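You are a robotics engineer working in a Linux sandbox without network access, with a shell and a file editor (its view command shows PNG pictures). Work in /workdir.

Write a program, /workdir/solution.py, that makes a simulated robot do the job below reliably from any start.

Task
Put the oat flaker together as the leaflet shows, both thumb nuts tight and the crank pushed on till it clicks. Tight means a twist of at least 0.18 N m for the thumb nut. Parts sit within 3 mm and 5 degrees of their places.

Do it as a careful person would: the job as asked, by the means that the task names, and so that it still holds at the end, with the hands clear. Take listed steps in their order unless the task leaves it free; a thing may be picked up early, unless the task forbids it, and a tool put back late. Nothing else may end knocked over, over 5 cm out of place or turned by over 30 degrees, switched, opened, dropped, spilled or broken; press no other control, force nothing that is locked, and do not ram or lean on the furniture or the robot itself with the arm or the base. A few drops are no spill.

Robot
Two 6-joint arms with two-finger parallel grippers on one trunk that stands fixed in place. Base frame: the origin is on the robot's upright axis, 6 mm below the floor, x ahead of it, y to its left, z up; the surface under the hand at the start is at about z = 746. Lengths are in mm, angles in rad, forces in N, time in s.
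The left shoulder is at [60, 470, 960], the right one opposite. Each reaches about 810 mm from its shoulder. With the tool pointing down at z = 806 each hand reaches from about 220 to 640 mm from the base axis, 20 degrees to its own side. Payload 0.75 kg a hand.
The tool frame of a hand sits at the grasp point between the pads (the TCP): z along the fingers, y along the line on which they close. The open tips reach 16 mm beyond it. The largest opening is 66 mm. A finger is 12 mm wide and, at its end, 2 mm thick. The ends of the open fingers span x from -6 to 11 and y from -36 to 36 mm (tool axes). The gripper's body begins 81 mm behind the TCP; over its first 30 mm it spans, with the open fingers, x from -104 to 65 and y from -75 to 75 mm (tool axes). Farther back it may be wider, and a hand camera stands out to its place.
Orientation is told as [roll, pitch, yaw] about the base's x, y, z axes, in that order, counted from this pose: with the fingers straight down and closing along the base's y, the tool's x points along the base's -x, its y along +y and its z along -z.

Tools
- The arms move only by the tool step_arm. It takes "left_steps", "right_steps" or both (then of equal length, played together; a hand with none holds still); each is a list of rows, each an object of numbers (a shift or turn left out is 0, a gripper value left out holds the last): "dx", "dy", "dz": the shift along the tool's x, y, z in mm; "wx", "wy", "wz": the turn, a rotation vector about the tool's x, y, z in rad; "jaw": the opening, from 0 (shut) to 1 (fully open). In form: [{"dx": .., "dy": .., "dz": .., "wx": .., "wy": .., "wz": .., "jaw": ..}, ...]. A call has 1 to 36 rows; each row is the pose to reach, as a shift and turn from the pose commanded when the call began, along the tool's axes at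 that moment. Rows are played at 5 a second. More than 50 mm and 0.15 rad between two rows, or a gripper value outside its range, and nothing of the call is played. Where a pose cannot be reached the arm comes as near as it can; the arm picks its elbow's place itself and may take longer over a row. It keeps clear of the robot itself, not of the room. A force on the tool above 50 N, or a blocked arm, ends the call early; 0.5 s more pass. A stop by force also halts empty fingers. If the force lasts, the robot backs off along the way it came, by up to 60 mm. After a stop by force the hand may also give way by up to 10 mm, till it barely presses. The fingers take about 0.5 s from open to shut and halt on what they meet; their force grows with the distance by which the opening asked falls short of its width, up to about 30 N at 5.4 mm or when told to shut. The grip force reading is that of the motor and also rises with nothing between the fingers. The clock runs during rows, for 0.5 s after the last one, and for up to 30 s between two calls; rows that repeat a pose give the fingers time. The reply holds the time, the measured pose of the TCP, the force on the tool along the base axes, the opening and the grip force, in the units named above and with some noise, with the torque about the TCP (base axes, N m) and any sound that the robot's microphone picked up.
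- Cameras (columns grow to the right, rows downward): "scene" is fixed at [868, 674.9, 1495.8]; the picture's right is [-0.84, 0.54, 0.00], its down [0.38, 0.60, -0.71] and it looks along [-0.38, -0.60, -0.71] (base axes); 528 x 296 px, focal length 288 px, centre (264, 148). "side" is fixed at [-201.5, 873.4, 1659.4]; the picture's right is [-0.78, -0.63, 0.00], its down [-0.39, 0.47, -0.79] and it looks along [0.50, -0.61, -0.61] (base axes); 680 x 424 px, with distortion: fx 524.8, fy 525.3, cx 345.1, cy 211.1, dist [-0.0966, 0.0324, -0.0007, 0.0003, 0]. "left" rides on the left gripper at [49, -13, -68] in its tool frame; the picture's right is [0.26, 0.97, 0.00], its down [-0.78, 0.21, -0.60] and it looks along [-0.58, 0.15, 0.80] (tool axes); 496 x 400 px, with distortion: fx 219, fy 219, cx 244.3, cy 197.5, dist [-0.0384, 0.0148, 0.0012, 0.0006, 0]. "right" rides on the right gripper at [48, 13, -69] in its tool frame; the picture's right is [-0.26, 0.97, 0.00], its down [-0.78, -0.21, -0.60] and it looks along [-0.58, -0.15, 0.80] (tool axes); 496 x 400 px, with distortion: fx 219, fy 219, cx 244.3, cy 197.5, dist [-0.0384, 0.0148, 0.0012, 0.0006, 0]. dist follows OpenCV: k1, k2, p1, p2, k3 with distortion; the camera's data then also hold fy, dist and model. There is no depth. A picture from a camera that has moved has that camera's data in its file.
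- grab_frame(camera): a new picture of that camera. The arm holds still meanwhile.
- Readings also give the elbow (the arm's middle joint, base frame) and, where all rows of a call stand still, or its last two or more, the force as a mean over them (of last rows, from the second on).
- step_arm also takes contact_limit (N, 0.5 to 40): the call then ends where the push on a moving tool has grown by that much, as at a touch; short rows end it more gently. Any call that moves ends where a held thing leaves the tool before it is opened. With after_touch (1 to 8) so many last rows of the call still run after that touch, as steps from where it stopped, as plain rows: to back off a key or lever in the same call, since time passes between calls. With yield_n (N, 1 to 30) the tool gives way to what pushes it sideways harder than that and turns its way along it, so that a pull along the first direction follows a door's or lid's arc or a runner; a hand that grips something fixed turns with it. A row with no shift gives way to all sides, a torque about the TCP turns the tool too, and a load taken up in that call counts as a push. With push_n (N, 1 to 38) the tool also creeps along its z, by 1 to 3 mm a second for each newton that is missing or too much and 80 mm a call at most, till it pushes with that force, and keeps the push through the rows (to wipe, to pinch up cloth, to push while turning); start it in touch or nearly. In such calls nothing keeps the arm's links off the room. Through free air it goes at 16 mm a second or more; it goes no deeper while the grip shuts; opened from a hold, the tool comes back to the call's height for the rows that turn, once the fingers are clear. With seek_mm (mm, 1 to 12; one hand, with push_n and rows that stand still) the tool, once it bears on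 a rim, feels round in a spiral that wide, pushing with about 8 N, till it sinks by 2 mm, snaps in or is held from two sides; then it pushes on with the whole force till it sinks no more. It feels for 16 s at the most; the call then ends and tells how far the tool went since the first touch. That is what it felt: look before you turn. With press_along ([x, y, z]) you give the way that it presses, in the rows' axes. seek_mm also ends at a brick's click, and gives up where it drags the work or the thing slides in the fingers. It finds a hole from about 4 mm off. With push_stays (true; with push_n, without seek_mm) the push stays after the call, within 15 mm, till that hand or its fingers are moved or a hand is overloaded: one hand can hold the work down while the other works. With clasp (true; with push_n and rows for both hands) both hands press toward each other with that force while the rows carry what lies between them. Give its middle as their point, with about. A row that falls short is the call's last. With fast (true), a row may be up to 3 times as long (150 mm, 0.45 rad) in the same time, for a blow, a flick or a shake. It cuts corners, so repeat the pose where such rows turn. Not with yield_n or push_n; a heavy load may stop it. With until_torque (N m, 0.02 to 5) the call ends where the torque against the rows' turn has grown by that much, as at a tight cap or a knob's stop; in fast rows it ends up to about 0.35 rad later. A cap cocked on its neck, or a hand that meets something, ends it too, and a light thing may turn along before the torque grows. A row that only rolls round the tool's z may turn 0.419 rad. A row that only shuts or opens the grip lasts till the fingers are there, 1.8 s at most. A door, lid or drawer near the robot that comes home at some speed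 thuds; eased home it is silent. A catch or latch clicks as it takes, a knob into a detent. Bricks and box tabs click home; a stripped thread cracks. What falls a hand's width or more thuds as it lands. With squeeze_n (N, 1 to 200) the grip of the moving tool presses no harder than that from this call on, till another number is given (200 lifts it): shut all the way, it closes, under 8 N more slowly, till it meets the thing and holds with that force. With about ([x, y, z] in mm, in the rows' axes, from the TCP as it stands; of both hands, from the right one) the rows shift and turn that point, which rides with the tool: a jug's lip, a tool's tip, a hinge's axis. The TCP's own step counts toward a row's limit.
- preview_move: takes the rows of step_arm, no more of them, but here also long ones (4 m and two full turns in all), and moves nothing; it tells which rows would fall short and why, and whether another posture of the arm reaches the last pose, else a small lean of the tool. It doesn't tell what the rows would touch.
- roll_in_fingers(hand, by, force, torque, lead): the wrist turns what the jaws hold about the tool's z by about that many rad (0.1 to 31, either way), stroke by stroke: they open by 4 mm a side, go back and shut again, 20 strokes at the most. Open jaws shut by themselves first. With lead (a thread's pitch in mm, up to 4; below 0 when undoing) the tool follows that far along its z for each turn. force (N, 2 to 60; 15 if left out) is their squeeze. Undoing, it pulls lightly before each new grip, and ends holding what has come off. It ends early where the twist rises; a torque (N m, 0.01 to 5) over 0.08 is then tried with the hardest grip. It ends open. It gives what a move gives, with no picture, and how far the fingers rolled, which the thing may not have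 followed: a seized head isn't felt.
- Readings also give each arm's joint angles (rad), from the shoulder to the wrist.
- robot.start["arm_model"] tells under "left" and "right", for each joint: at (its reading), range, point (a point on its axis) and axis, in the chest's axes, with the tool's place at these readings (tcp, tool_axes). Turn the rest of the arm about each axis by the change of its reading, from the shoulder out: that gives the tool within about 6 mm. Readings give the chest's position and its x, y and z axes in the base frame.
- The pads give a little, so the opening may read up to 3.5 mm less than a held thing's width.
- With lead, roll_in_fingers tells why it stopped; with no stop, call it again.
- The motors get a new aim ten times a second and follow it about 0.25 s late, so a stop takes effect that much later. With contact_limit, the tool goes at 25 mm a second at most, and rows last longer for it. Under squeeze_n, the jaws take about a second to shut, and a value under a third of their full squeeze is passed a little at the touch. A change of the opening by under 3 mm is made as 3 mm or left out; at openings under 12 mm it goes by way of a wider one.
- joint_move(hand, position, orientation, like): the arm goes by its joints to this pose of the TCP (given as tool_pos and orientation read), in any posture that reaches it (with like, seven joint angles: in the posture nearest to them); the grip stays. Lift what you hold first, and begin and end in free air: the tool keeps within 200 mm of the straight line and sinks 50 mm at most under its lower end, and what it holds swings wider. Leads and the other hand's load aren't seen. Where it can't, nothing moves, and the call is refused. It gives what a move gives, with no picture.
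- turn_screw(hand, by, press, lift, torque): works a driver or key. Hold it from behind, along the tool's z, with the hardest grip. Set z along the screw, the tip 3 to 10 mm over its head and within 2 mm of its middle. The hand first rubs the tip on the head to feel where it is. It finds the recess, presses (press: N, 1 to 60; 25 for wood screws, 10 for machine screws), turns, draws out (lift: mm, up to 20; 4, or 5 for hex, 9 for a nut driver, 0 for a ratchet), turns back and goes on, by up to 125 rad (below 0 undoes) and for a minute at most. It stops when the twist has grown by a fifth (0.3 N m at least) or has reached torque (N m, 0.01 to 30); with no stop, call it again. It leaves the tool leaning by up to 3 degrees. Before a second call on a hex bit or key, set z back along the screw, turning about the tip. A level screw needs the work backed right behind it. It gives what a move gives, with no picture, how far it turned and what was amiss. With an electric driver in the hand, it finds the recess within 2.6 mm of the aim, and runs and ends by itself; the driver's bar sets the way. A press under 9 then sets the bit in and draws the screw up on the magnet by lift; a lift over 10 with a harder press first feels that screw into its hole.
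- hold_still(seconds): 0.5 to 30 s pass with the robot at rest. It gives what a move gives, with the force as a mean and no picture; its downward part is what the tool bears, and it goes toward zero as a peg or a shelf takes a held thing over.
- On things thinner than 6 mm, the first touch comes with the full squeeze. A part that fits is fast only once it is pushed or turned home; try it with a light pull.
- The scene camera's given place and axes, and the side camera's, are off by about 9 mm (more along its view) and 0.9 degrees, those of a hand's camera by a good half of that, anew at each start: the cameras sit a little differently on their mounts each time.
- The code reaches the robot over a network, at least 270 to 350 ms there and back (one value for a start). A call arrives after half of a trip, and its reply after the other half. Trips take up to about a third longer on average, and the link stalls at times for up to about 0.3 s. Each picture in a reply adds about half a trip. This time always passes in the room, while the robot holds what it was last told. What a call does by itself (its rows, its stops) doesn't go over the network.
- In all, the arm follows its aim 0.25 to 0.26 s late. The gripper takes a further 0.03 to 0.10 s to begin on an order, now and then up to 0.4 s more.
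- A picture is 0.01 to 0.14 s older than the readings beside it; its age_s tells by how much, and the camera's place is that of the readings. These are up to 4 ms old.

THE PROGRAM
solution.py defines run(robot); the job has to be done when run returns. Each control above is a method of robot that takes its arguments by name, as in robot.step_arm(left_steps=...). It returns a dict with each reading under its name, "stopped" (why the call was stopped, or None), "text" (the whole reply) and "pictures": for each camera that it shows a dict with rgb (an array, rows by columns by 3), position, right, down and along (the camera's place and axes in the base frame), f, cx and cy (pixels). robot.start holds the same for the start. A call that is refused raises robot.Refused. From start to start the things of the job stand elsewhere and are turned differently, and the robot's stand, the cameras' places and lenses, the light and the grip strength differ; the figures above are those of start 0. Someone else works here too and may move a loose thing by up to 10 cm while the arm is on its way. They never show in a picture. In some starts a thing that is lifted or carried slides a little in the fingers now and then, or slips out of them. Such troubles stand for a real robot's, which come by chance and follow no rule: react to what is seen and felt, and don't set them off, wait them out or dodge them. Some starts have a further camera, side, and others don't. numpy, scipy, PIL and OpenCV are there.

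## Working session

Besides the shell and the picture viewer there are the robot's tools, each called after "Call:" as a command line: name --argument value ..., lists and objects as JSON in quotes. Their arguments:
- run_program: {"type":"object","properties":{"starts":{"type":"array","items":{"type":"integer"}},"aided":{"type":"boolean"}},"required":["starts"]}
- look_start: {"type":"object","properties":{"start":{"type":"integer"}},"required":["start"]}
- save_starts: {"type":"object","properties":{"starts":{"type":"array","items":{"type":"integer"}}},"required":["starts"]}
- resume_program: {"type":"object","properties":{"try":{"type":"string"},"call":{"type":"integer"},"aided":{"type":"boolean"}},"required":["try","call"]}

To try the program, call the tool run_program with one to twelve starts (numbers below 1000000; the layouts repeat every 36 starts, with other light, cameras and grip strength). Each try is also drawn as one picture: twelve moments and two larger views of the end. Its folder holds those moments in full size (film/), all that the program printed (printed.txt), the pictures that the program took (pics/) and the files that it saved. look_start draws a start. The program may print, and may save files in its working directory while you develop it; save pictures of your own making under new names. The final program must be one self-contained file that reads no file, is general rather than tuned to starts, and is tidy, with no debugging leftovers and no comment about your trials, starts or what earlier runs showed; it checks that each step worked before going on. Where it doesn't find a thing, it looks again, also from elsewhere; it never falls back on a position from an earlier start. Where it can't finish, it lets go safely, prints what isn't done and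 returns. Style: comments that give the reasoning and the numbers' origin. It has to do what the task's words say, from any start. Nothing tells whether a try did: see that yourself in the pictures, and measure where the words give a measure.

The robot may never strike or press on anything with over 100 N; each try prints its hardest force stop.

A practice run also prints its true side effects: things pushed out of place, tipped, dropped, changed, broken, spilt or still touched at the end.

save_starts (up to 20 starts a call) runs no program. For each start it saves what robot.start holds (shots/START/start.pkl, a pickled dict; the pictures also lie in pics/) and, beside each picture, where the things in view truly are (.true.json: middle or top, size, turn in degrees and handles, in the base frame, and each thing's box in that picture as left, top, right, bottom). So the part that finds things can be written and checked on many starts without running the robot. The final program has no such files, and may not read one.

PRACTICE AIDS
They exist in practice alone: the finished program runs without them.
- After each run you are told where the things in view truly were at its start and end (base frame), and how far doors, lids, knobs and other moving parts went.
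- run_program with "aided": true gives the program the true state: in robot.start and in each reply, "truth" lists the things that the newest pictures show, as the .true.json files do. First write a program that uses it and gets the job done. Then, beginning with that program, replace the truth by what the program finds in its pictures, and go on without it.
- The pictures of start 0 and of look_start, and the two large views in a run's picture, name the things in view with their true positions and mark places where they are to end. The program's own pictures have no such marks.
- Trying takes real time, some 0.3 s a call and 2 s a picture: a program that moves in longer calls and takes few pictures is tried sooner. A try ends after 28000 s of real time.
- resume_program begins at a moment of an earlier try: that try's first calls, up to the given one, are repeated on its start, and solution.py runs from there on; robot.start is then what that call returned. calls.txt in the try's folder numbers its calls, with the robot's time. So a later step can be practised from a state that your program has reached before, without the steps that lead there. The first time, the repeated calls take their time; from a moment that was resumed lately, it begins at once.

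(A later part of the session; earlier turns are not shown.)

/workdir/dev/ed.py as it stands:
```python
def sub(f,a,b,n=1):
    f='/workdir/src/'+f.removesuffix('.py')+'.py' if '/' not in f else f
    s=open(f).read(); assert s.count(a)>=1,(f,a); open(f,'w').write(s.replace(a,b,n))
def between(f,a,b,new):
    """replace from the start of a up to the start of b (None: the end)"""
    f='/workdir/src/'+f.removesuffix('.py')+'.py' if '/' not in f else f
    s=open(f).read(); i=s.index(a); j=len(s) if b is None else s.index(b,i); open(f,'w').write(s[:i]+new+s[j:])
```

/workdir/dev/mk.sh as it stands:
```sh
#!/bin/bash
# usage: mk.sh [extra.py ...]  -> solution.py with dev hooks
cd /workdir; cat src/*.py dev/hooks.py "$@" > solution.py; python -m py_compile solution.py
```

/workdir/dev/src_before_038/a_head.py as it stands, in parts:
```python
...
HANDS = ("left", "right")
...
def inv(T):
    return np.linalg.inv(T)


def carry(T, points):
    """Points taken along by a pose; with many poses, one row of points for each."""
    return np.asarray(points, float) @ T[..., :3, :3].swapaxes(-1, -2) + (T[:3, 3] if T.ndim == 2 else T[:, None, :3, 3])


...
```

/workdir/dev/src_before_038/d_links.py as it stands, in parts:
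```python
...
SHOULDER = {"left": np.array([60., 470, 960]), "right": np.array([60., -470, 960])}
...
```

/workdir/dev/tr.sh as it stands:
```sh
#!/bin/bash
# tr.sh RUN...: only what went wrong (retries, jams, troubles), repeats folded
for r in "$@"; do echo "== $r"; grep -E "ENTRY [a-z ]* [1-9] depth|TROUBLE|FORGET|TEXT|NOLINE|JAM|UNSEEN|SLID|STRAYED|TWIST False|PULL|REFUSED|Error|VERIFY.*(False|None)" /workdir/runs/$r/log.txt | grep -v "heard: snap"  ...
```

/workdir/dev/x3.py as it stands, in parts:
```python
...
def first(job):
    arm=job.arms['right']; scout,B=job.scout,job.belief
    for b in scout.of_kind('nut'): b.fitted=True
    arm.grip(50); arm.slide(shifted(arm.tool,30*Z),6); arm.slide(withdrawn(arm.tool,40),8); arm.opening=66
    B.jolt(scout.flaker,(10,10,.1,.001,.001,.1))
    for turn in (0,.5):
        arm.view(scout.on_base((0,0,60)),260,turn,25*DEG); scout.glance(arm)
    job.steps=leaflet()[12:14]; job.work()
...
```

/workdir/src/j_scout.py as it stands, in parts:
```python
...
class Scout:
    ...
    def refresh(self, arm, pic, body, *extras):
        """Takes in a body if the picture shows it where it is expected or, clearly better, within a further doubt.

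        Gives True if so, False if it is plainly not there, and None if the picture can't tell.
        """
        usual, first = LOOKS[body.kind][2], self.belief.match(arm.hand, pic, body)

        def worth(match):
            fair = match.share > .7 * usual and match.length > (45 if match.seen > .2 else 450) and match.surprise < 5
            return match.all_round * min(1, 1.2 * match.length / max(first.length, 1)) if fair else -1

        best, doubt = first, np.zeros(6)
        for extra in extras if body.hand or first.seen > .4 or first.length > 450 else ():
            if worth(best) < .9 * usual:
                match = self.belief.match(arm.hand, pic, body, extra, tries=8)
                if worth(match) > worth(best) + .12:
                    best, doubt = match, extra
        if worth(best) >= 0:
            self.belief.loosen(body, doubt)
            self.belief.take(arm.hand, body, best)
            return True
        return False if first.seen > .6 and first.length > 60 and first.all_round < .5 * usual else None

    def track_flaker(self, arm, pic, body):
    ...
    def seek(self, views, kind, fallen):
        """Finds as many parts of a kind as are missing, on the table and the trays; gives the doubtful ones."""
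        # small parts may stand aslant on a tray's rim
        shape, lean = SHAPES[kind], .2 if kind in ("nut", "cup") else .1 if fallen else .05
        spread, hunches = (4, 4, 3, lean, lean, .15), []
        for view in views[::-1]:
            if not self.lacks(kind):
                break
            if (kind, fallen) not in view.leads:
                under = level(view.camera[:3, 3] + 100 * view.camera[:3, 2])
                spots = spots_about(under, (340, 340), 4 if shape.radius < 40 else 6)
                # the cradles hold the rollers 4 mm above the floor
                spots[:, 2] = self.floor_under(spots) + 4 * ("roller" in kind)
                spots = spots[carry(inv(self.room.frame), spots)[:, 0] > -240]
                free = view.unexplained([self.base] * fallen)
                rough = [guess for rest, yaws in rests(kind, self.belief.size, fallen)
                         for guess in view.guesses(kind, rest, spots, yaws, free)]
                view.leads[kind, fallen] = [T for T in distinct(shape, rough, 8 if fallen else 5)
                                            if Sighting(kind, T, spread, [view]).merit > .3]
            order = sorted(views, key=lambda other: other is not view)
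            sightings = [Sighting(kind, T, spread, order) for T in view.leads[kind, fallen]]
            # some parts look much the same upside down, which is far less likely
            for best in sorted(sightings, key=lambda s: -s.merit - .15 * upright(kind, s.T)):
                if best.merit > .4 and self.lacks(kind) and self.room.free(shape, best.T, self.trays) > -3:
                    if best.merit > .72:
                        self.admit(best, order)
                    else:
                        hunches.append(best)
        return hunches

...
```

```bash
cd /workdir/dev; cat > e4.py <<'EOF'
from ed import *
sub('j_scout','''        return False if first.seen > .6 and first.length > 60 and first.all_round < .5 * usual else None
''','''        least = .5 if first.seen > .6 and first.length > 60 else .15 if first.seen > .4 and first.length > 150 else 0
        return False if first.all_round < least * usual else None
''')
sub('j_scout','''                spots = spots[carry(inv(self.room.frame), spots)[:, 0] > -240]
''','''                reach = np.min([np.linalg.norm(spots - SHOULDER[hand], axis=1) for hand in HANDS], 0)
                spots = spots[(carry(inv(self.room.frame), spots)[:, 0] > -240) & (reach < 810)]
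''')
EOF
python e4.py; cd ..; dev/mk.sh; ls runs | grep "^03[357]" | tr '\n' ' '; ls runs | sed 's/.*start//' | sort -n | uniq | tr '\n' ' '; cd dev; (python dry.py 3 > /tmp/d3.txt 2>&1 &) ; python dry.py 26 2>&1 | tail -5; sleep 10; tail -5 /tmp/d3.txt
```

```text
033_start0 033_start10 033_start12 033_start14 033_start2 033_start20 033_start22 033_start28 033_start29 033_start3 033_start32 033_start8 035_start1 035_start11 035_start12 035_start13 035_start15 035_start17 035_start19 035_start21 035_start4 035_start5 035_start7 035_start9 037_start16 037_start18 037_start23 037_start24 037_start25 037_start26 037_start27 037_start30 037_start31 037_start33 037_start34 037_start35 0 1 2 3 4 5 6 7 8 9 10 11 12 13 14 15 16 17 18 19 20 21 22 23 24 25 26 27 28 29 30 31 32 33 34 35 26 ok calls 646 sim 1918 cpu 36 legs 20 []  
3 ok calls 684 sim 2008 cpu 44 legs 24 [(12.3, 'block'), (8.3, 'clamp')]  
```

Call:
run_program --starts '[37,40,41,43,45,47,48,49,51,53,55,57]' --aided true

```text
start 37: the program ran to its end; ended at 1916 s after 748 calls; force stops 0; side effects: none; picture: runs/038_start37/film.png
truly, at the start (base frame, mm): flaker side middle [536.0, 425.0, 793.0], turned -82.0 degrees; bearing block middle [590.0, 306.0, 747.0], turned 164.0 degrees; bearing clamp middle [456.0, 161.0, 741.0], turned -95.0 degrees; flaker side middle [544.0, 368.0, 793.0], turned -82.0 degrees; bearing block middle [639.0, 354.0, 743.0], turned -170.0 degrees; bearing clamp middle [413.0, 262.0, 745.0], turned 15.0 degrees; flake cup middle [428.0, 420.0, 763.0], turned -123.0 degrees; top plate middle [358.0, 252.0, 744.0], turned -82.0 degrees; flaker brush middle [432.0, 334.0, 794.0], turned -82.0 degrees; short roller middle [411.0, -304.0, 759.0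], turned -173.0 degrees; long roller middle [484.0, -307.0, 759.0], turned -173.0 degrees; hopper middle [610.0, -256.0, 779.0], turned -83.0 degrees; hopper lid middle [643.0, -393.0, 756.0], turned 148.0 degrees; thumb nut middle [512.0, 273.0, 746.0], turned -76.0 degrees; thumb nut middle [283.0, 288.0, 742.0], turned -63.0 degrees; crank middle [456.0, -436.0, 748.0], turned 7.0 degrees
truly, at the end (base frame, mm): flaker side middle [513.0, 67.0, 806.0], turned 93.0 degrees; bearing block middle [513.0, 67.0, 842.0], turned 93.0 degrees; bearing clamp middle [520.0, -42.0, 860.0], turned 93.0 degrees; flaker side middle [519.0, -42.0, 806.0], turned -87.0 degrees; bearing block middle [519.0, -42.0, 842.0], turned -87.0 degrees; bearing clamp middle [513.0, 67.0, 860.0], turned -87.0 degrees; flake cup middle [517.0, 12.0, 776.0], turned -44.0 degrees; top plate middle [517.0, 12.0, 874.0], turned 93.0 degrees; flaker brush middle [462.0, 91.0, 812.0], turned -3.0 degrees; short roller middle [533.0, 15.0, 847.0], turned 3.0 degrees; long roller middle [500.0, -3.0, 847.0], turned -177.0 degrees; hopper middle [517.0, 12.0, 909.0], turned -94.0 degrees; hopper lid middle [516.0, 13.0, 962.0], turned -118.0 degrees; thumb nut middle [514.0, 66.0, 890.0], turned 150.0 degrees; thumb nut middle [520.0, -42.0, 890.0], turned 62.0 degrees; crank middle [506.0, -95.0, 812.0], turned 6.0 degrees
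The oat flaker is together

start 40: the program ran to its end; ended at 2736 s after 1065 calls; force stops 0; side effects: none; picture: runs/038_start40/film.png
truly, at the start (base frame, mm): flaker side middle [614.0, 247.0, 795.0], turned -98.0 degrees; bearing block middle [607.0, 120.0, 749.0], turned -98.0 degrees; bearing clamp middle [523.0, 118.0, 747.0], turned -57.0 degrees; flaker side middle [606.0, 189.0, 795.0], turned -98.0 degrees; bearing block middle [598.0, 56.0, 749.0], turned -98.0 degrees; bearing clamp middle [491.0, 71.0, 747.0], turned -98.0 degrees; flake cup middle [486.0, 256.0, 765.0], turned -177.0 degrees; top plate middle [393.0, 129.0, 746.0], turned -98.0 degrees; flaker brush middle [487.0, 188.0, 796.0], turned -98.0 degrees; short roller middle [310.0, -359.0, 760.0], turned 167.0 degrees; long roller middle [379.0, -386.0, 760.0], turned 167.0 degrees; hopper middle [535.0, -346.0, 781.0], turned -146.0 degrees; hopper lid middle [491.0, -513.0, 758.0], turned -103.0 degrees; thumb nut middle [398.0, 329.0, 745.0], turned -163.0 degrees; thumb nut middle [339.0, 269.0, 743.0], turned -89.0 degrees; crank middle [309.0, -499.0, 750.0], turned -13.0 degrees
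truly, at the end (base frame, mm): flaker side middle [494.0, -87.0, 808.0], turned 82.0 degrees; bearing block middle [493.0, -86.0, 845.0], turned -98.0 degrees; bearing clamp middle [494.0, -87.0, 863.0], turned 79.0 degrees; flaker side middle [479.0, -196.0, 808.0], turned -98.0 degrees; bearing block middle [479.0, -196.0, 845.0], turned 83.0 degrees; bearing clamp middle [479.0, -196.0, 863.0], turned 83.0 degrees; flake cup middle [487.0, -141.0, 777.0], turned 42.0 degrees; top plate middle [486.0, -141.0, 877.0], turned -98.0 degrees; flaker brush middle [447.0, -52.0, 815.0], turned 134.0 degrees; short roller middle [503.0, -144.0, 849.0], turned -7.0 degrees; long roller middle [468.0, -152.0, 849.0], turned 173.0 degrees; hopper middle [486.0, -142.0, 912.0], turned -177.0 degrees; hopper lid middle [486.0, -142.0, 966.0], turned -35.0 degrees; thumb nut middle [479.0, -196.0, 893.0], turned 153.0 degrees; thumb nut middle [494.0, -87.0, 893.0], turned -34.0 degrees; crank middle [459.0, -245.0, 814.0], turned -7.0 degrees
The oat flaker is together

start 41: the program ran to its end; ended at 2230 s after 865 calls; force stops 1, the hardest at 50 N; side effects: none; picture: runs/038_start41/film.png
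truly, at the start (base frame, mm): flaker side middle [576.0, 358.0, 805.0], turned -93.0 degrees; bearing block middle [549.0, 107.0, 753.0], turned 85.0 degrees; bearing clamp middle [473.0, 235.0, 756.0], turned -93.0 degrees; flaker side middle [574.0, 299.0, 805.0], turned -93.0 degrees; bearing block middle [578.0, 166.0, 758.0], turned -93.0 degrees; bearing clamp middle [292.0, 171.0, 751.0], turned -179.0 degrees; flake cup middle [420.0, 375.0, 774.0], turned -105.0 degrees; top plate middle [367.0, 220.0, 755.0], turned -93.0 degrees; flaker brush middle [455.0, 286.0, 805.0], turned -93.0 degrees; short roller middle [319.0, -277.0, 770.0], turned -179.0 degrees; long roller middle [393.0, -288.0, 770.0], turned -179.0 degrees; hopper middle [490.0, -229.0, 790.0], turned -82.0 degrees; hopper lid middle [491.0, -409.0, 767.0], turned -17.0 degrees; thumb nut middle [573.0, 239.0, 757.0], turned 134.0 degrees; thumb nut middle [301.0, 420.0, 752.0], turned -107.0 degrees; crank middle [350.0, -414.0, 759.0], turned 1.0 degrees
truly, at the end (base frame, mm): flaker side middle [476.0, -99.0, 817.0], turned -94.0 degrees; bearing block middle [476.0, -99.0, 854.0], turned -94.0 degrees; bearing clamp middle [485.0, 11.0, 872.0], turned 85.0 degrees; flaker side middle [485.0, 11.0, 817.0], turned -94.0 degrees; bearing block middle [485.0, 12.0, 854.0], turned -94.0 degrees; bearing clamp middle [476.0, -99.0, 872.0], turned -94.0 degrees; flake cup middle [480.0, -43.0, 787.0], turned -4.0 degrees; top plate middle [481.0, -44.0, 887.0], turned 85.0 degrees; flaker brush middle [436.0, 43.0, 824.0], turned -37.0 degrees; short roller middle [497.0, -44.0, 859.0], turned -4.0 degrees; long roller middle [462.0, -56.0, 859.0], turned 175.0 degrees; hopper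 middle [481.0, -44.0, 921.0], turned -59.0 degrees; hopper lid middle [480.0, -44.0, 975.0], turned 146.0 degrees; thumb nut middle [476.0, -98.0, 902.0], turned -170.0 degrees; thumb nut middle [485.0, 11.0, 902.0], turned 94.0 degrees; crank middle [455.0, -149.0, 823.0], turned 173.0 degrees
The oat flaker is together

start 43: the program ran to its end; ended at 1965 s after 742 calls; force stops 0; side effects: none; picture: runs/038_start43/film.png
truly, at the start (base frame, mm): flaker side middle [509.0, 395.0, 799.0], turned -87.0 degrees; bearing block middle [525.0, 268.0, 752.0], turned -87.0 degrees; bearing clamp middle [417.0, 263.0, 750.0], turned -87.0 degrees; flaker side middle [512.0, 336.0, 799.0], turned -87.0 degrees; bearing block middle [528.0, 204.0, 752.0], turned -87.0 degrees; bearing clamp middle [411.0, 190.0, 750.0], turned -121.0 degrees; flake cup middle [410.0, 372.0, 768.0], turned 16.0 degrees; top plate middle [313.0, 238.0, 749.0], turned -87.0 degrees; flaker brush middle [395.0, 313.0, 799.0], turned -87.0 degrees; short roller middle [342.0, -286.0, 764.0], turned -173.0 degrees; long roller middle [416.0, -288.0, 764.0], turned -173.0 degrees; hopper middle [538.0, -195.0, 785.0], turned 76.0 degrees; hopper lid middle [518.0, -370.0, 761.0], turned -178.0 degrees; thumb nut middle [503.0, 477.0, 746.0], turned -177.0 degrees; thumb nut middle [288.0, 387.0, 751.0], turned 179.0 degrees; crank middle [389.0, -418.0, 753.0], turned 7.0 degrees
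truly, at the end (base frame, mm): flaker side middle [483.0, -40.0, 812.0], turned 94.0 degrees; bearing block middle [476.0, 69.0, 848.0], turned -87.0 degrees; bearing clamp middle [483.0, -40.0, 866.0], turned 93.0 degrees; flaker side middle [476.0, 70.0, 812.0], turned -86.0 degrees; bearing block middle [483.0, -40.0, 848.0], turned -86.0 degrees; bearing clamp middle [476.0, 70.0, 866.0], turned 94.0 degrees; flake cup middle [480.0, 16.0, 781.0], turned 72.0 degrees; top plate middle [479.0, 16.0, 881.0], turned 94.0 degrees; flaker brush middle [423.0, 94.0, 818.0], turned 98.0 degrees; short roller middle [497.0, 15.0, 853.0], turned 4.0 degrees; long roller middle [463.0, 0.0, 853.0], turned -176.0 degrees; hopper middle [479.0, 15.0, 916.0], turned 136.0 degrees; hopper lid middle [479.0, 16.0, 970.0], turned -23.0 degrees; thumb nut middle [476.0, 70.0, 896.0], turned 5.0 degrees; thumb nut middle [483.0, -40.0, 896.0], turned -155.0 degrees; crank middle [471.0, -93.0, 818.0], turned 6.0 degrees
The oat flaker is together

start 45: the program ran to its end; ended at 2262 s after 871 calls; force stops 0; side effects: none; picture: runs/038_start45/film.png
truly, at the start (base frame, mm): flaker side middle [531.0, 396.0, 804.0], turned -84.0 degrees; bearing block middle [622.0, 406.0, 753.0], turned -154.0 degrees; bearing clamp middle [275.0, 238.0, 752.0], turned -170.0 degrees; flaker side middle [537.0, 338.0, 804.0], turned -84.0 degrees; bearing block middle [442.0, 130.0, 753.0], turned -89.0 degrees; bearing clamp middle [558.0, 284.0, 756.0], turned -27.0 degrees; flake cup middle [419.0, 375.0, 774.0], turned -84.0 degrees; top plate middle [346.0, 231.0, 755.0], turned -84.0 degrees; flaker brush middle [423.0, 309.0, 805.0], turned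 -84.0 degrees; short roller middle [391.0, -317.0, 770.0], turned -173.0 degrees; long roller middle [465.0, -320.0, 770.0], turned -173.0 degrees; hopper middle [558.0, -234.0, 790.0], turned -71.0 degrees; hopper lid middle [610.0, -401.0, 767.0], turned -83.0 degrees; thumb nut middle [345.0, 441.0, 753.0], turned -28.0 degrees; thumb nut middle [451.0, 206.0, 757.0], turned -115.0 degrees; crank middle [436.0, -448.0, 759.0], turned 7.0 degrees
truly, at the end (base frame, mm): flaker side middle [503.0, -65.0, 817.0], turned 95.0 degrees; bearing block middle [503.0, -64.0, 853.0], turned -86.0 degrees; bearing clamp middle [494.0, 44.0, 871.0], turned 93.0 degrees; flaker side middle [494.0, 44.0, 817.0], turned -85.0 degrees; bearing block middle [494.0, 44.0, 853.0], turned -86.0 degrees; bearing clamp middle [503.0, -64.0, 871.0], turned -87.0 degrees; flake cup middle [500.0, -10.0, 787.0], turned -4.0 degrees; top plate middle [498.0, -11.0, 885.0], turned 95.0 degrees; flaker brush middle [441.0, 67.0, 823.0], turned 23.0 degrees; short roller middle [516.0, -10.0, 858.0], turned 5.0 degrees; long roller middle [482.0, -23.0, 858.0], turned -175.0 degrees; hopper middle [498.0, -11.0, 919.0], turned -14.0 degrees; hopper lid middle [498.0, -10.0, 973.0], turned 40.0 degrees; thumb nut middle [503.0, -65.0, 901.0], turned -66.0 degrees; thumb nut middle [494.0, 43.0, 901.0], turned 33.0 degrees; crank middle [493.0, -114.0, 823.0], turned 5.0 degrees
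The oat flaker is together

start 47: the program ran to its end; ended at 2148 s after 833 calls; force stops 0; side effects: none; picture: runs/038_start47/film.png
truly, at the start (base frame, mm): flaker side middle [487.0, 441.0, 808.0], turned -81.0 degrees; bearing block middle [516.0, 321.0, 763.0], turned -81.0 degrees; bearing clamp middle [441.0, 311.0, 762.0], turned -157.0 degrees; flaker side middle [496.0, 385.0, 808.0], turned -81.0 degrees; bearing block middle [321.0, 159.0, 759.0], turned 114.0 degrees; bearing clamp middle [394.0, 233.0, 762.0], turned 46.0 degrees; flake cup middle [379.0, 414.0, 779.0], turned -81.0 degrees; top plate middle [316.0, 269.0, 761.0], turned -81.0 degrees; flaker brush middle [387.0, 350.0, 809.0], turned -81.0 degrees; short roller middle [394.0, -251.0, 775.0], turned -173.0 degrees; long roller middle [466.0, -253.0, 775.0], turned -173.0 degrees; hopper middle [588.0, -202.0, 795.0], turned -83.0 degrees; hopper lid middle [573.0, -353.0, 772.0], turned -179.0 degrees; thumb nut middle [221.0, 408.0, 758.0], turned 177.0 degrees; thumb nut middle [265.0, 470.0, 758.0], turned -84.0 degrees; crank middle [439.0, -379.0, 764.0], turned 7.0 degrees
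truly, at the end (base frame, mm): flaker side middle [475.0, 82.0, 821.0], turned 100.0 degrees; bearing block middle [494.0, -22.0, 856.0], turned 100.0 degrees; bearing clamp middle [475.0, 83.0, 873.0], turned 100.0 degrees; flaker side middle [494.0, -22.0, 821.0], turned 101.0 degrees; bearing block middle [475.0, 83.0, 856.0], turned 100.0 degrees; bearing clamp middle [494.0, -22.0, 873.0], turned -79.0 degrees; flake cup middle [485.0, 31.0, 791.0], turned -25.0 degrees; top plate middle [484.0, 29.0, 887.0], turned 100.0 degrees; flaker brush middle [421.0, 99.0, 827.0], turned -12.0 degrees; short roller middle [500.0, 36.0, 860.0], turned 10.0 degrees; long roller middle [469.0, 17.0, 860.0], turned -170.0 degrees; hopper middle [485.0, 30.0, 921.0], turned -99.0 degrees; hopper lid middle [485.0, 30.0, 973.0], turned -48.0 degrees; thumb nut middle [494.0, -22.0, 902.0], turned -155.0 degrees; thumb nut middle [475.0, 82.0, 903.0], turned 136.0 degrees; crank middle [489.0, -70.0, 827.0], turned 10.0 degrees
The oat flaker is together

start 48: the program ran to its end; ended at 1995 s after 740 calls; force stops 0; side effects: none; picture: runs/038_start48/film.png
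truly, at the start (base frame, mm): flaker side middle [500.0, 463.0, 808.0], turned -81.0 degrees; bearing block middle [540.0, 329.0, 763.0], turned 128.0 degrees; bearing clamp middle [425.0, 325.0, 761.0], turned -81.0 degrees; flaker side middle [509.0, 406.0, 808.0], turned -81.0 degrees; bearing block middle [539.0, 280.0, 763.0], turned -81.0 degrees; bearing clamp middle [435.0, 263.0, 761.0], turned -81.0 degrees; flake cup middle [391.0, 436.0, 778.0], turned -81.0 degrees; top plate middle [327.0, 290.0, 760.0], turned -81.0 degrees; flaker brush middle [398.0, 371.0, 809.0], turned -81.0 degrees; short roller middle [386.0, -245.0, 774.0], turned -170.0 degrees; long roller middle [459.0, -244.0, 774.0], turned -170.0 degrees; hopper middle [599.0, -150.0, 794.0], turned 93.0 degrees; hopper lid middle [590.0, -329.0, 771.0], turned 30.0 degrees; thumb nut middle [236.0, 401.0, 757.0], turned 11.0 degrees; thumb nut middle [341.0, 502.0, 757.0], turned -174.0 degrees; crank middle [438.0, -372.0, 764.0], turned 10.0 degrees
truly, at the end (base frame, mm): flaker side middle [500.0, 2.0, 821.0], turned -81.0 degrees; bearing block middle [484.0, 108.0, 856.0], turned -82.0 degrees; bearing clamp middle [499.0, 2.0, 874.0], turned 99.0 degrees; flaker side middle [484.0, 108.0, 821.0], turned 98.0 degrees; bearing block middle [500.0, 2.0, 856.0], turned -81.0 degrees; bearing clamp middle [484.0, 108.0, 874.0], turned -81.0 degrees; flake cup middle [493.0, 55.0, 791.0], turned 18.0 degrees; top plate middle [492.0, 55.0, 888.0], turned 98.0 degrees; flaker brush middle [431.0, 127.0, 827.0], turned 88.0 degrees; short roller middle [509.0, 58.0, 861.0], turned 8.0 degrees; long roller middle [478.0, 39.0, 861.0], turned -172.0 degrees; hopper middle [492.0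, 56.0, 922.0], turned 78.0 degrees; hopper lid middle [492.0, 56.0, 975.0], turned 147.0 degrees; thumb nut middle [500.0, 2.0, 903.0], turned -46.0 degrees; thumb nut middle [484.0, 108.0, 903.0], turned 148.0 degrees; crank middle [492.0, -50.0, 826.0], turned 10.0 degrees
The oat flaker is together

start 49: the program ran to its end; ended at 2130 s after 806 calls; force stops 0; side effects: none; picture: runs/038_start49/film.png
truly, at the start (base frame, mm): flaker side middle [556.0, 360.0, 793.0], turned -93.0 degrees; bearing block middle [558.0, 230.0, 746.0], turned -93.0 degrees; bearing clamp middle [437.0, 223.0, 744.0], turned 115.0 degrees; flaker side middle [552.0, 300.0, 793.0], turned -93.0 degrees; bearing block middle [573.0, 169.0, 746.0], turned 80.0 degrees; bearing clamp middle [278.0, 116.0, 739.0], turned 99.0 degrees; flake cup middle [439.0, 356.0, 762.0], turned -93.0 degrees; top plate middle [343.0, 223.0, 743.0], turned -93.0 degrees; flaker brush middle [433.0, 289.0, 794.0], turned -93.0 degrees; short roller middle [289.0, -338.0, 758.0], turned 176.0 degrees; long roller middle [362.0, -355.0, 758.0], turned 176.0 degrees; hopper middle [476.0, -282.0, 779.0], turned -48.0 degrees; hopper lid middle [485.0, -434.0, 755.0], turned -63.0 degrees; thumb nut middle [476.0, 417.0, 740.0], turned 119.0 degrees; thumb nut middle [639.0, 398.0, 742.0], turned 175.0 degrees; crank middle [310.0, -479.0, 747.0], turned -4.0 degrees
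truly, at the end (base frame, mm): flaker side middle [456.0, -95.0, 806.0], turned 86.0 degrees; bearing block middle [456.0, -95.0, 843.0], turned -94.0 degrees; bearing clamp middle [456.0, -96.0, 861.0], turned 86.0 degrees; flaker side middle [462.0, 16.0, 806.0], turned -93.0 degrees; bearing block middle [463.0, 16.0, 843.0], turned 86.0 degrees; bearing clamp middle [463.0, 16.0, 861.0], turned -93.0 degrees; flake cup middle [460.0, -41.0, 775.0], turned -25.0 degrees; top plate middle [458.0, -39.0, 876.0], turned 86.0 degrees; flaker brush middle [413.0, 46.0, 812.0], turned -5.0 degrees; short roller middle [477.0, -44.0, 847.0], turned -4.0 degrees; long roller middle [441.0, -53.0, 847.0], turned 176.0 degrees; hopper middle [458.0, -39.0, 911.0], turned -6.0 degrees; hopper lid middle [458.0, -39.0, 965.0], turned -172.0 degrees; thumb nut middle [456.0, -95.0, 891.0], turned -127.0 degrees; thumb nut middle [462.0, 16.0, 891.0], turned 151.0 degrees; crank middle [439.0, -147.0, 812.0], turned -4.0 degrees
The oat flaker is together

start 51: the program ran to its end; ended at 2277 s after 848 calls; force stops 0; side effects: none; picture: runs/038_start51/film.png
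truly, at the start (base frame, mm): flaker side middle [568.0, 335.0, 807.0], turned -93.0 degrees; bearing block middle [567.0, 215.0, 763.0], turned 41.0 degrees; bearing clamp middle [469.0, 220.0, 761.0], turned -93.0 degrees; flaker side middle [565.0, 279.0, 807.0], turned -93.0 degrees; bearing block middle [567.0, 154.0, 763.0], turned -93.0 degrees; bearing clamp middle [367.0, 356.0, 761.0], turned 78.0 degrees; flake cup middle [459.0, 332.0, 778.0], turned -93.0 degrees; top plate middle [369.0, 207.0, 760.0], turned -93.0 degrees; flaker brush middle [453.0, 269.0, 807.0], turned -93.0 degrees; short roller middle [315.0, -292.0, 774.0], turned 173.0 degrees; long roller middle [382.0, -311.0, 774.0], turned 173.0 degrees; hopper middle [479.0, -259.0, 793.0], turned -118.0 degrees; hopper lid middle [499.0, -420.0, 771.0], turned -97.0 degrees; thumb nut middle [635.0, 386.0, 757.0], turned 171.0 degrees; thumb nut middle [294.0, 214.0, 757.0], turned -13.0 degrees; crank middle [327.0, -424.0, 764.0], turned -7.0 degrees
truly, at the end (base frame, mm): flaker side middle [480.0, -6.0, 819.0], turned -93.0 degrees; bearing block middle [480.0, -7.0, 853.0], turned 86.0 degrees; bearing clamp middle [481.0, -6.0, 870.0], turned 87.0 degrees; flaker side middle [474.0, -110.0, 819.0], turned -94.0 degrees; bearing block middle [474.0, -110.0, 853.0], turned 86.0 degrees; bearing clamp middle [474.0, -110.0, 870.0], turned -93.0 degrees; flake cup middle [477.0, -58.0, 790.0], turned -38.0 degrees; top plate middle [477.0, -58.0, 884.0], turned 86.0 degrees; flaker brush middle [434.0, 23.0, 825.0], turned 7.0 degrees; short roller middle [493.0, -62.0, 858.0], turned -4.0 degrees; long roller middle [460.0, -69.0, 858.0], turned 177.0 degrees; hopper middle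 [478.0, -57.0, 917.0], turned -132.0 degrees; hopper lid middle [478.0, -57.0, 968.0], turned 169.0 degrees; thumb nut middle [474.0, -110.0, 899.0], turned -56.0 degrees; thumb nut middle [481.0, -6.0, 899.0], turned -50.0 degrees; crank middle [458.0, -157.0, 824.0], turned -3.0 degrees
The oat flaker is together

start 53: the program ran to its end; ended at 2284 s after 861 calls; force stops 0; side effects: none; picture: runs/038_start53/film.png
truly, at the start (base frame, mm): flaker side middle [487.0, 454.0, 796.0], turned -80.0 degrees; bearing block middle [282.0, 158.0, 743.0], turned -81.0 degrees; bearing clamp middle [422.0, 290.0, 746.0], turned 93.0 degrees; flaker side middle [497.0, 396.0, 796.0], turned -80.0 degrees; bearing block middle [540.0, 320.0, 748.0], turned -126.0 degrees; bearing clamp middle [486.0, 250.0, 746.0], turned -74.0 degrees; flake cup middle [348.0, 413.0, 764.0], turned 105.0 degrees; top plate middle [310.0, 273.0, 745.0], turned -80.0 degrees; flaker brush middle [383.0, 358.0, 796.0], turned -80.0 degrees; short roller middle [376.0, -265.0, 760.0], turned -165.0 degrees; long roller middle [452.0, -257.0, 760.0], turned -165.0 degrees; hopper middle [538.0, -208.0, 781.0], turned 87.0 degrees; hopper lid middle [593.0, -342.0, 757.0], turned -158.0 degrees; thumb nut middle [223.0, 346.0, 742.0], turned -57.0 degrees; thumb nut middle [434.0, 501.0, 742.0], turned 167.0 degrees; crank middle [441.0, -392.0, 749.0], turned 15.0 degrees
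truly, at the end (base frame, mm): flaker side middle [482.0, -11.0, 808.0], turned -83.0 degrees; bearing block middle [482.0, -11.0, 846.0], turned 97.0 degrees; bearing clamp middle [482.0, -11.0, 864.0], turned -84.0 degrees; flaker side middle [470.0, 100.0, 808.0], turned -84.0 degrees; bearing block middle [470.0, 100.0, 846.0], turned -84.0 degrees; bearing clamp middle [470.0, 100.0, 864.0], turned 96.0 degrees; flake cup middle [477.0, 45.0, 777.0], turned -172.0 degrees; top plate middle [475.0, 45.0, 878.0], turned 97.0 degrees; flaker brush middle [415.0, 122.0, 815.0], turned 3.0 degrees; short roller middle [494.0, 44.0, 850.0], turned 6.0 degrees; long roller middle [460.0, 28.0, 850.0], turned -174.0 degrees; hopper middle [475.0, 46.0, 914.0], turned 24.0 degrees; hopper lid middle [475.0, 46.0, 968.0], turned -40.0 degrees; thumb nut middle [482.0, -11.0, 894.0], turned 56.0 degrees; thumb nut middle [469.0, 100.0, 894.0], turned 13.0 degrees; crank middle [470.0, -65.0, 814.0], turned -179.0 degrees
The oat flaker is together

start 55: the program ran to its end; ended at 2127 s after 814 calls; force stops 0; side effects: none; picture: runs/038_start55/film.png
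truly, at the start (base frame, mm): flaker side middle [466.0, 393.0, 796.0], turned -75.0 degrees; bearing block middle [572.0, 327.0, 745.0], turned -174.0 degrees; bearing clamp middle [404.0, 246.0, 748.0], turned -75.0 degrees; flaker side middle [481.0, 336.0, 796.0], turned -75.0 degrees; bearing block middle [532.0, 244.0, 750.0], turned 58.0 degrees; bearing clamp middle [416.0, 196.0, 748.0], turned 86.0 degrees; flake cup middle [358.0, 355.0, 765.0], turned -75.0 degrees; top plate middle [308.0, 201.0, 747.0], turned -75.0 degrees; flaker brush middle [372.0, 290.0, 796.0], turned -75.0 degrees; short roller middle [425.0, -324.0, 761.0], turned -166.0 degrees; long roller middle [499.0, -318.0, 761.0], turned -166.0 degrees; hopper middle [617.0, -252.0, 782.0], turned -76.0 degrees; hopper lid middle [631.0, -406.0, 759.0], turned -33.0 degrees; thumb nut middle [240.0, 196.0, 747.0], turned -7.0 degrees; thumb nut middle [219.0, 259.0, 744.0], turned -73.0 degrees; crank middle [486.0, -449.0, 751.0], turned 14.0 degrees
truly, at the end (base frame, mm): flaker side middle [487.0, 28.0, 809.0], turned 101.0 degrees; bearing block middle [507.0, -80.0, 845.0], turned -80.0 degrees; bearing clamp middle [487.0, 28.0, 863.0], turned 101.0 degrees; flaker side middle [507.0, -80.0, 809.0], turned -80.0 degrees; bearing block middle [487.0, 27.0, 845.0], turned 100.0 degrees; bearing clamp middle [506.0, -79.0, 863.0], turned -78.0 degrees; flake cup middle [496.0, -26.0, 778.0], turned 6.0 degrees; top plate middle [498.0, -26.0, 877.0], turned 101.0 degrees; flaker brush middle [433.0, 46.0, 815.0], turned 167.0 degrees; short roller middle [514.0, -24.0, 849.0], turned 10.0 degrees; long roller middle [483.0, -43.0, 849.0], turned -170.0 degrees; hopper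 middle [497.0, -26.0, 912.0], turned -52.0 degrees; hopper lid middle [497.0, -25.0, 965.0], turned 68.0 degrees; thumb nut middle [507.0, -79.0, 893.0], turned 4.0 degrees; thumb nut middle [487.0, 28.0, 893.0], turned -65.0 degrees; crank middle [500.0, -134.0, 814.0], turned 12.0 degrees
The oat flaker is together

start 57: the program ran to its end; ended at 2445 s after 906 calls; force stops 0; side effects: none; picture: runs/038_start57/film.png
truly, at the start (base frame, mm): flaker side middle [584.0, 383.0, 792.0], turned -87.0 degrees; bearing block middle [587.0, 270.0, 747.0], turned 83.0 degrees; bearing clamp middle [496.0, 258.0, 746.0], turned -87.0 degrees; flaker side middle [586.0, 327.0, 792.0], turned -87.0 degrees; bearing block middle [616.0, 186.0, 747.0], turned -68.0 degrees; bearing clamp middle [487.0, 350.0, 746.0], turned -108.0 degrees; flake cup middle [392.0, 390.0, 766.0], turned 39.0 degrees; top plate middle [398.0, 235.0, 745.0], turned -87.0 degrees; flaker brush middle [475.0, 306.0, 792.0], turned -87.0 degrees; short roller middle [460.0, -316.0, 759.0], turned -168.0 degrees; long roller middle [530.0, -313.0, 759.0], turned -168.0 degrees; hopper middle [624.0, -284.0, 778.0], turned 16.0 degrees; hopper lid middle [654.0, -405.0, 756.0], turned -60.0 degrees; thumb nut middle [503.0, 471.0, 742.0], turned -178.0 degrees; thumb nut middle [628.0, 474.0, 742.0], turned -11.0 degrees; crank middle [514.0, -438.0, 748.0], turned 12.0 degrees
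truly, at the end (base frame, mm): flaker side middle [557.0, 65.0, 804.0], turned -86.0 degrees; bearing block middle [563.0, -39.0, 839.0], turned -87.0 degrees; bearing clamp middle [563.0, -39.0, 855.0], turned -86.0 degrees; flaker side middle [563.0, -39.0, 804.0], turned -86.0 degrees; bearing block middle [556.0, 65.0, 839.0], turned -86.0 degrees; bearing clamp middle [556.0, 66.0, 855.0], turned -87.0 degrees; flake cup middle [561.0, 13.0, 775.0], turned 139.0 degrees; top plate middle [560.0, 13.0, 869.0], turned 94.0 degrees; flaker brush middle [507.0, 88.0, 810.0], turned 97.0 degrees; short roller middle [576.0, 12.0, 843.0], turned 4.0 degrees; long roller middle [544.0, 1.0, 843.0], turned -176.0 degrees; hopper middle [560.0, 13.0, 902.0], turned -31.0 degrees; hopper lid middle [560.0, 14.0, 953.0], turned 43.0 degrees; thumb nut middle [557.0, 65.0, 884.0], turned -118.0 degrees; thumb nut middle [563.0, -39.0, 884.0], turned -117.0 degrees; crank middle [550.0, -87.0, 809.0], turned -178.0 degrees
The oat flaker is together
```

```bash
cd /workdir; cp -r src dev/src_038; W=700 dev/tr.sh $(ls runs | grep ^038); cat runs/038_start37/printed.txt | cut -c1-300; for r in runs/038_*; do echo -n "${r: -2}: "; grep "STROKE\|TWIST" $r/log.txt | awk '/STROKE/{ if($NF==200) printf "[%s] ",$7; else {a=b;b=c;c=$7; last=$5}; if($NF==200&&!f){f=1; printf "(light %s %s %s @%s) ",a,b,c,last}} /TWIST/{printf "=> %s %s %s tilt %s\n    ",$4,$5,$6,$7; f=0}'; echo; done
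```

```text
== 038_start37
172 JAM left block 41.95 33.44; 303 VERIFY left clamp None; 303 VERIFY left clamp None; 342 JAM right clamp 23.92 17.15; 382 UNSEEN nut [None]; 475 SLID plate [520.89 24.99 755.3 ] 9.69; 524 SLID plate [519.27 26.33 755.42] 7.60; 537 SLID plate [519.34 26.64 755.42] 7.56; 561 SLID plate [518.22 25.62 755.43] 7.12; 601 SLID plate [518.35 23.51 755.51] 6.27; 613 SLID plate [518.42 23.55 755.48] 6.06; 
== 038_start40
353 stopped in row 9 (right hand): the held thing left the tool; 353 !the clamp has left the fingers; 355 FORGET clamp; 834 stopped in row 9 (right hand): the held thing left the tool; 834 !the crank has left the fingers; 836 FORGET crank; 882 stopped in row 4 (left hand): the arm was blocked (hand on something outside); 883 stopped in row 4 (left hand): the arm was blocked (hand on something outside); 886 REFUSED step_arm row 2 steps farther than a row can; nothing moved; 887 !the right arm's move was refused: row 2 steps farther than a row can; nothing moved; 933 REFUSED step_arm row 4 steps farther than a row can; nothing moved; 934 !the right arm's move was refused: row 4 steps farther t
== 038_start41
220 JAM right block 43.24 35.77; 314 JAM left clamp 7.57 3.00; 342 stopped in row 7 (right hand): the held thing left the tool; 342 !the clamp has left the fingers; 344 FORGET clamp; 363 heard: thud | stopped in row 11 (right hand): the force on the tool passed its limit at 50 N (the readings ar; 363 !the right arm stopped: stopped in row 11 (right hand): the force on the tool passed its limit at 50 N (the r; 367 FORGET clamp; 391 FORGET left tray; 395 FORGET brush; 395 !things are not where they were; 426 !things are not where they were; 450 JAM right clamp 25.12 18.09; 455 JAM right clamp 9.63 3.00; 472 UNSEEN plate [None]; 601 SLID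 plate [486.37 -40.04 767.33] -0.83; 614 SLID plate [485.6
== 038_start43
377 SLID plate [487. 15.83 763.34] 4.45; 531 SLID plate [487.79 17.73 763.07] 4.19; 543 SLID plate [487.83 17.95 763.11] 4.13; 595 SLID plate [487.04 16.71 763.11] 4.63; 608 SLID plate [487.5 16.39 763.09] 4.80; 621 SLID plate [487.28 16.24 763.09] 4.54; 668 SLID plate [487.96 15.75 762.72] 4.19; 728 SLID plate [487.05 15.01 762.46] 3.70; 
== 038_start45
108 JAM left side 125.18 111.49; 308 FORGET clamp; 308 !things are not where they were; 343 !the clamp lies on another face than it seemed; 545 SLID plate [498.63 -11.95 768.39] 5.03; 681 SLID plate [497.95 -11.42 768.18] 4.53; 689 SLID plate [497.97 -11.45 768.2 ] 4.68; 736 SLID plate [498.04 -11.83 768.28] 4.45; 744 SLID plate [497.6 -11.96 768.31] 4.92; 858 SLID plate [497.46 -12.04 767.88] 4.35; 865 SLID plate [497.55 -11.7 767.82] 4.40; 
== 038_start47
288 JAM left clamp 12.43 3.00; 439 SLID plate [485.05 36.17 769.38] 9.09; 451 SLID plate [484.97 35.45 769.39] 9.10; 463 SLID plate [484.83 35.33 769.39] 9.19; 480 SLID plate [485.69 36.41 769.44] 9.15; 488 SLID plate [485.81 34.3 769.47] 8.93; 492 SLID plate [485.37 36.21 769.46] 9.07; 504 SLID plate [485.62 36.02 769.49] 9.27; 589 SLID plate [486.93 35.73 769.42] 9.21; 633 SLID plate [487.19 34.38 769.65] 9.94; 645 SLID plate [487.34 34.2 769.64] 10.11; 657 SLID plate [487.44 34.01 769.67] 10.24; 712 SLID plate [488.41 32.24 769.86] 10.59; 725 SLID plate [488.53 32.17 769.85] 10.63; 746 SLID plate [489.06 32.1 769.7 ] 10.79; 
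== 038_start48
51 FORGET cup; 51 !things are not where they were; 161 JAM left block 42.02 34.07; 166 JAM left block 24.50 16.92; 171 JAM left block 12.02 0.00; 177 JAM left block 5.38 0.00; 345 UNSEEN nut [None]; 
== 038_start49
211 JAM right block 43.71 35.67; 367 JAM plate 9.84 0.00; 517 SLID plate [462.72 -41.83 755.25] -3.59; 
== 038_start51
270 FORGET nut; 270 !things are not where they were; 298 FORGET clamp; 298 !things are not where they were; 338 JAM right clamp 9.18 3.00; 757 SLID plate [478.41 -59.85 767.62] -2.97; 813 ENTRY crank 1 9.4 of 10.0 aside 1.4; 
== 038_start53
310 JAM right clamp 9.76 3.00; 324 JAM right clamp 10.06 3.00; 338 JAM right clamp 9.50 3.00; 352 JAM right clamp 9.21 3.00; 363 !the right clamp is not in its seat; 373 JAM right clamp 10.80 3.00; 425 SLID plate [484.21 49.66 757.64] 9.48; 430 SLID plate [483.67 53. 757.52] 9.27; 432 SLID plate [484.51 52.78 757.53] 9.80; 855 SLID plate [480.68 51.9 757.51] 7.49; 
== 038_start55
43 FORGET brush; 206 FORGET block; 206 !things are not where they were; 352 JAM right clamp 22.98 17.26; 357 JAM right clamp 9.67 3.00; 359 UNSEEN clamp [None]; 371 JAM right clamp 9.42 3.00; 373 UNSEEN clamp [None]; 440 SLID plate [490.37 -13.14 757.2 ] 13.30; 518 SLID plate [492.57 -12.77 757.12] 14.27; 526 SLID plate [492.36 -13.66 757.06] 14.16; 591 SLID plate [491.58 -16.96 757.06] 12.30; 603 SLID plate [493.04 -16.54 756.97] 12.65; 783 UNSEEN crank [None]; 
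== 038_start57
212 JAM right block 41.33 24.97; 323 FORGET clamp; 323 !things are not where they were; 532 SLID plate [562.85 16.96 754.24] 5.72; 579 SLID plate [561.93 16.95 754.12] 4.79; 603 SLID plate [561.91 17.04 753.95] 4.86; 615 SLID plate [561.85 15.74 753.93] 4.81; 627 SLID plate [562.92 15.49 753.88] 5.52; 695 SLID plate [561.87 13.62 754.19] 4.52; 707 SLID plate [561.38 12.89 754.3 ] 4.33; 719 SLID plate [561.09 12.39 754.43] 4.08; 815 ENTRY crank 1 3.3 of 10.0 aside 1.9; 822 ENTRY crank 2 4.0 of 10.0 aside 1.4; 829 ENTRY crank 3 3.4 of 10.0 aside 1.4; 830 !the crank doesn't find its way in; 868 ENTRY crank 1 10.1 of 10.0 aside 0.6; 
The oat flaker is together
37: [0.22] (light 0.21 0.19 0.16 @6.22) [0.51] [0.70] [0.67] => True 6.33 left tilt 22.50
    [0.29] (light 0.09 0.11 0.09 @6.11) [0.51] [0.25] [0.29] [0.48] [0.49] [0.58] [0.28] [0.61] => True 6.36 right tilt 37.50
    
40: [0.09] (light 0.08 0.15 0.18 @6.61) [0.20] [0.35] [0.31] [0.19] [0.26] [0.32] [0.15] [0.27] => True 6.86 right tilt 7.50
    [0.29] (light 0.08 0.02 0.10 @8.11) [0.44] [0.22] [0.11] => True 8.22 right tilt 0.00
    
41: [0.25] (light 0.14 0.10 0.12 @6.11) [0.40] [0.29] [0.18] [0.14] [0.39] [0.24] [0.28] [0.41] => True 6.36 left tilt 30.00
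    [0.36] (light 0.13 0.09 0.11 @6.50) [0.49] [0.25] [0.19] => True 6.61 right tilt 7.50
    
43: [0.25] (light 0.13 0.16 0.15 @6.33) [0.46] [0.54] [0.40] => True 6.44 left tilt 7.50
    [0.16] (light 0.13 0.13 0.10 @6.33) [0.27] [0.29] [0.48] [0.25] [0.13] [0.46] [0.29] [0.19] => True 6.58 right tilt 30.00
    
45: [0.21] (light 0.09 0.09 0.08 @6.44) [0.35] [0.39] [0.28] [0.07] [0.39] [0.27] [-0.00] [0.37] => True 6.69 left tilt 22.50
    [0.12] (light 0.09 0.13 0.13 @6.44) [0.20] [0.29] [0.29] [0.10] [0.18] [0.16] [0.07] [0.19] [0.30] [0.20] [0.18] [0.41] => True 8.14 right tilt 30.00
    
47: [0.05] (light 0.10 0.08 0.11 @6.78) [0.22] [0.21] [0.06] [0.28] [0.27] [0.13] [0.30] [0.24] => True 7.03 left tilt 7.50
    [0.10] (light 0.12 0.10 0.16 @6.56) [0.27] [0.29] [0.24] [0.08] [0.23] [0.17] [0.09] [0.32] [0.20] [0.16] [0.08] [0.29] [0.16] [0.07] [0.25] [0.13] [-0.06] => True 8.28 right tilt 30.00
    
48: [0.39] (light 0.09 0.25 0.26 @7.56) [0.54] [0.51] [0.63] => True 7.67 left tilt 7.50
    [0.32] (light 0.10 0.17 0.26 @7.44) [0.29] [0.39] [0.48] [0.81] => True 7.58 left tilt 37.50
    
49: [0.34] (light 0.20 0.09 0.14 @7.11) [0.46] [0.67] [0.42] => True 7.22 left tilt 22.50
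    [0.45] (light 0.11 0.24 0.22 @7.00) [0.36] [0.46] [0.58] => True 7.11 right tilt 0.00
    
51: [0.05] (light 0.06 0.04 0.05 @8.11) [0.32] [0.18] [0.10] [0.27] [0.25] [0.10] [0.05] [0.27] => True 8.36 right tilt 30.00
    [0.20] (light 0.11 0.14 0.11 @8.00) [0.34] [0.32] [0.13] => True 8.11 right tilt 0.00
    
53: [0.29] (light 0.10 0.10 0.10 @6.33) [0.41] [0.31] [0.21] => True 6.44 left tilt 0.00
    [-0.00] (light 0.12 0.09 0.08 @6.33) [0.32] [0.26] [0.14] [-0.01] [0.27] [0.13] [-0.01] [0.21] [0.14] [0.11] [0.26] [0.13] [0.05] [0.12] [0.23] [0.06] [0.05] => True 8.28 left tilt 37.50
    
55: [0.27] (light 0.10 0.28 0.26 @6.44) [0.38] [0.48] [0.62] => True 6.56 left tilt 30.00
    [0.22] (light 0.10 0.13 0.15 @7.22) [0.31] [0.38] [0.32] [0.26] [0.27] [0.31] [0.21] [0.41] => True 7.47 right tilt 30.00
    
57: [0.27] (light 0.18 0.22 0.12 @8.00) [0.33] [0.44] [0.66] => True 8.11 left tilt 37.50
    [0.17] (light 0.22 0.11 0.21 @7.33) [0.33] [0.05] [0.46] [0.55] [0.49] [0.40] [0.39] [0.67] => True 7.58 right tilt 37.50
    
```

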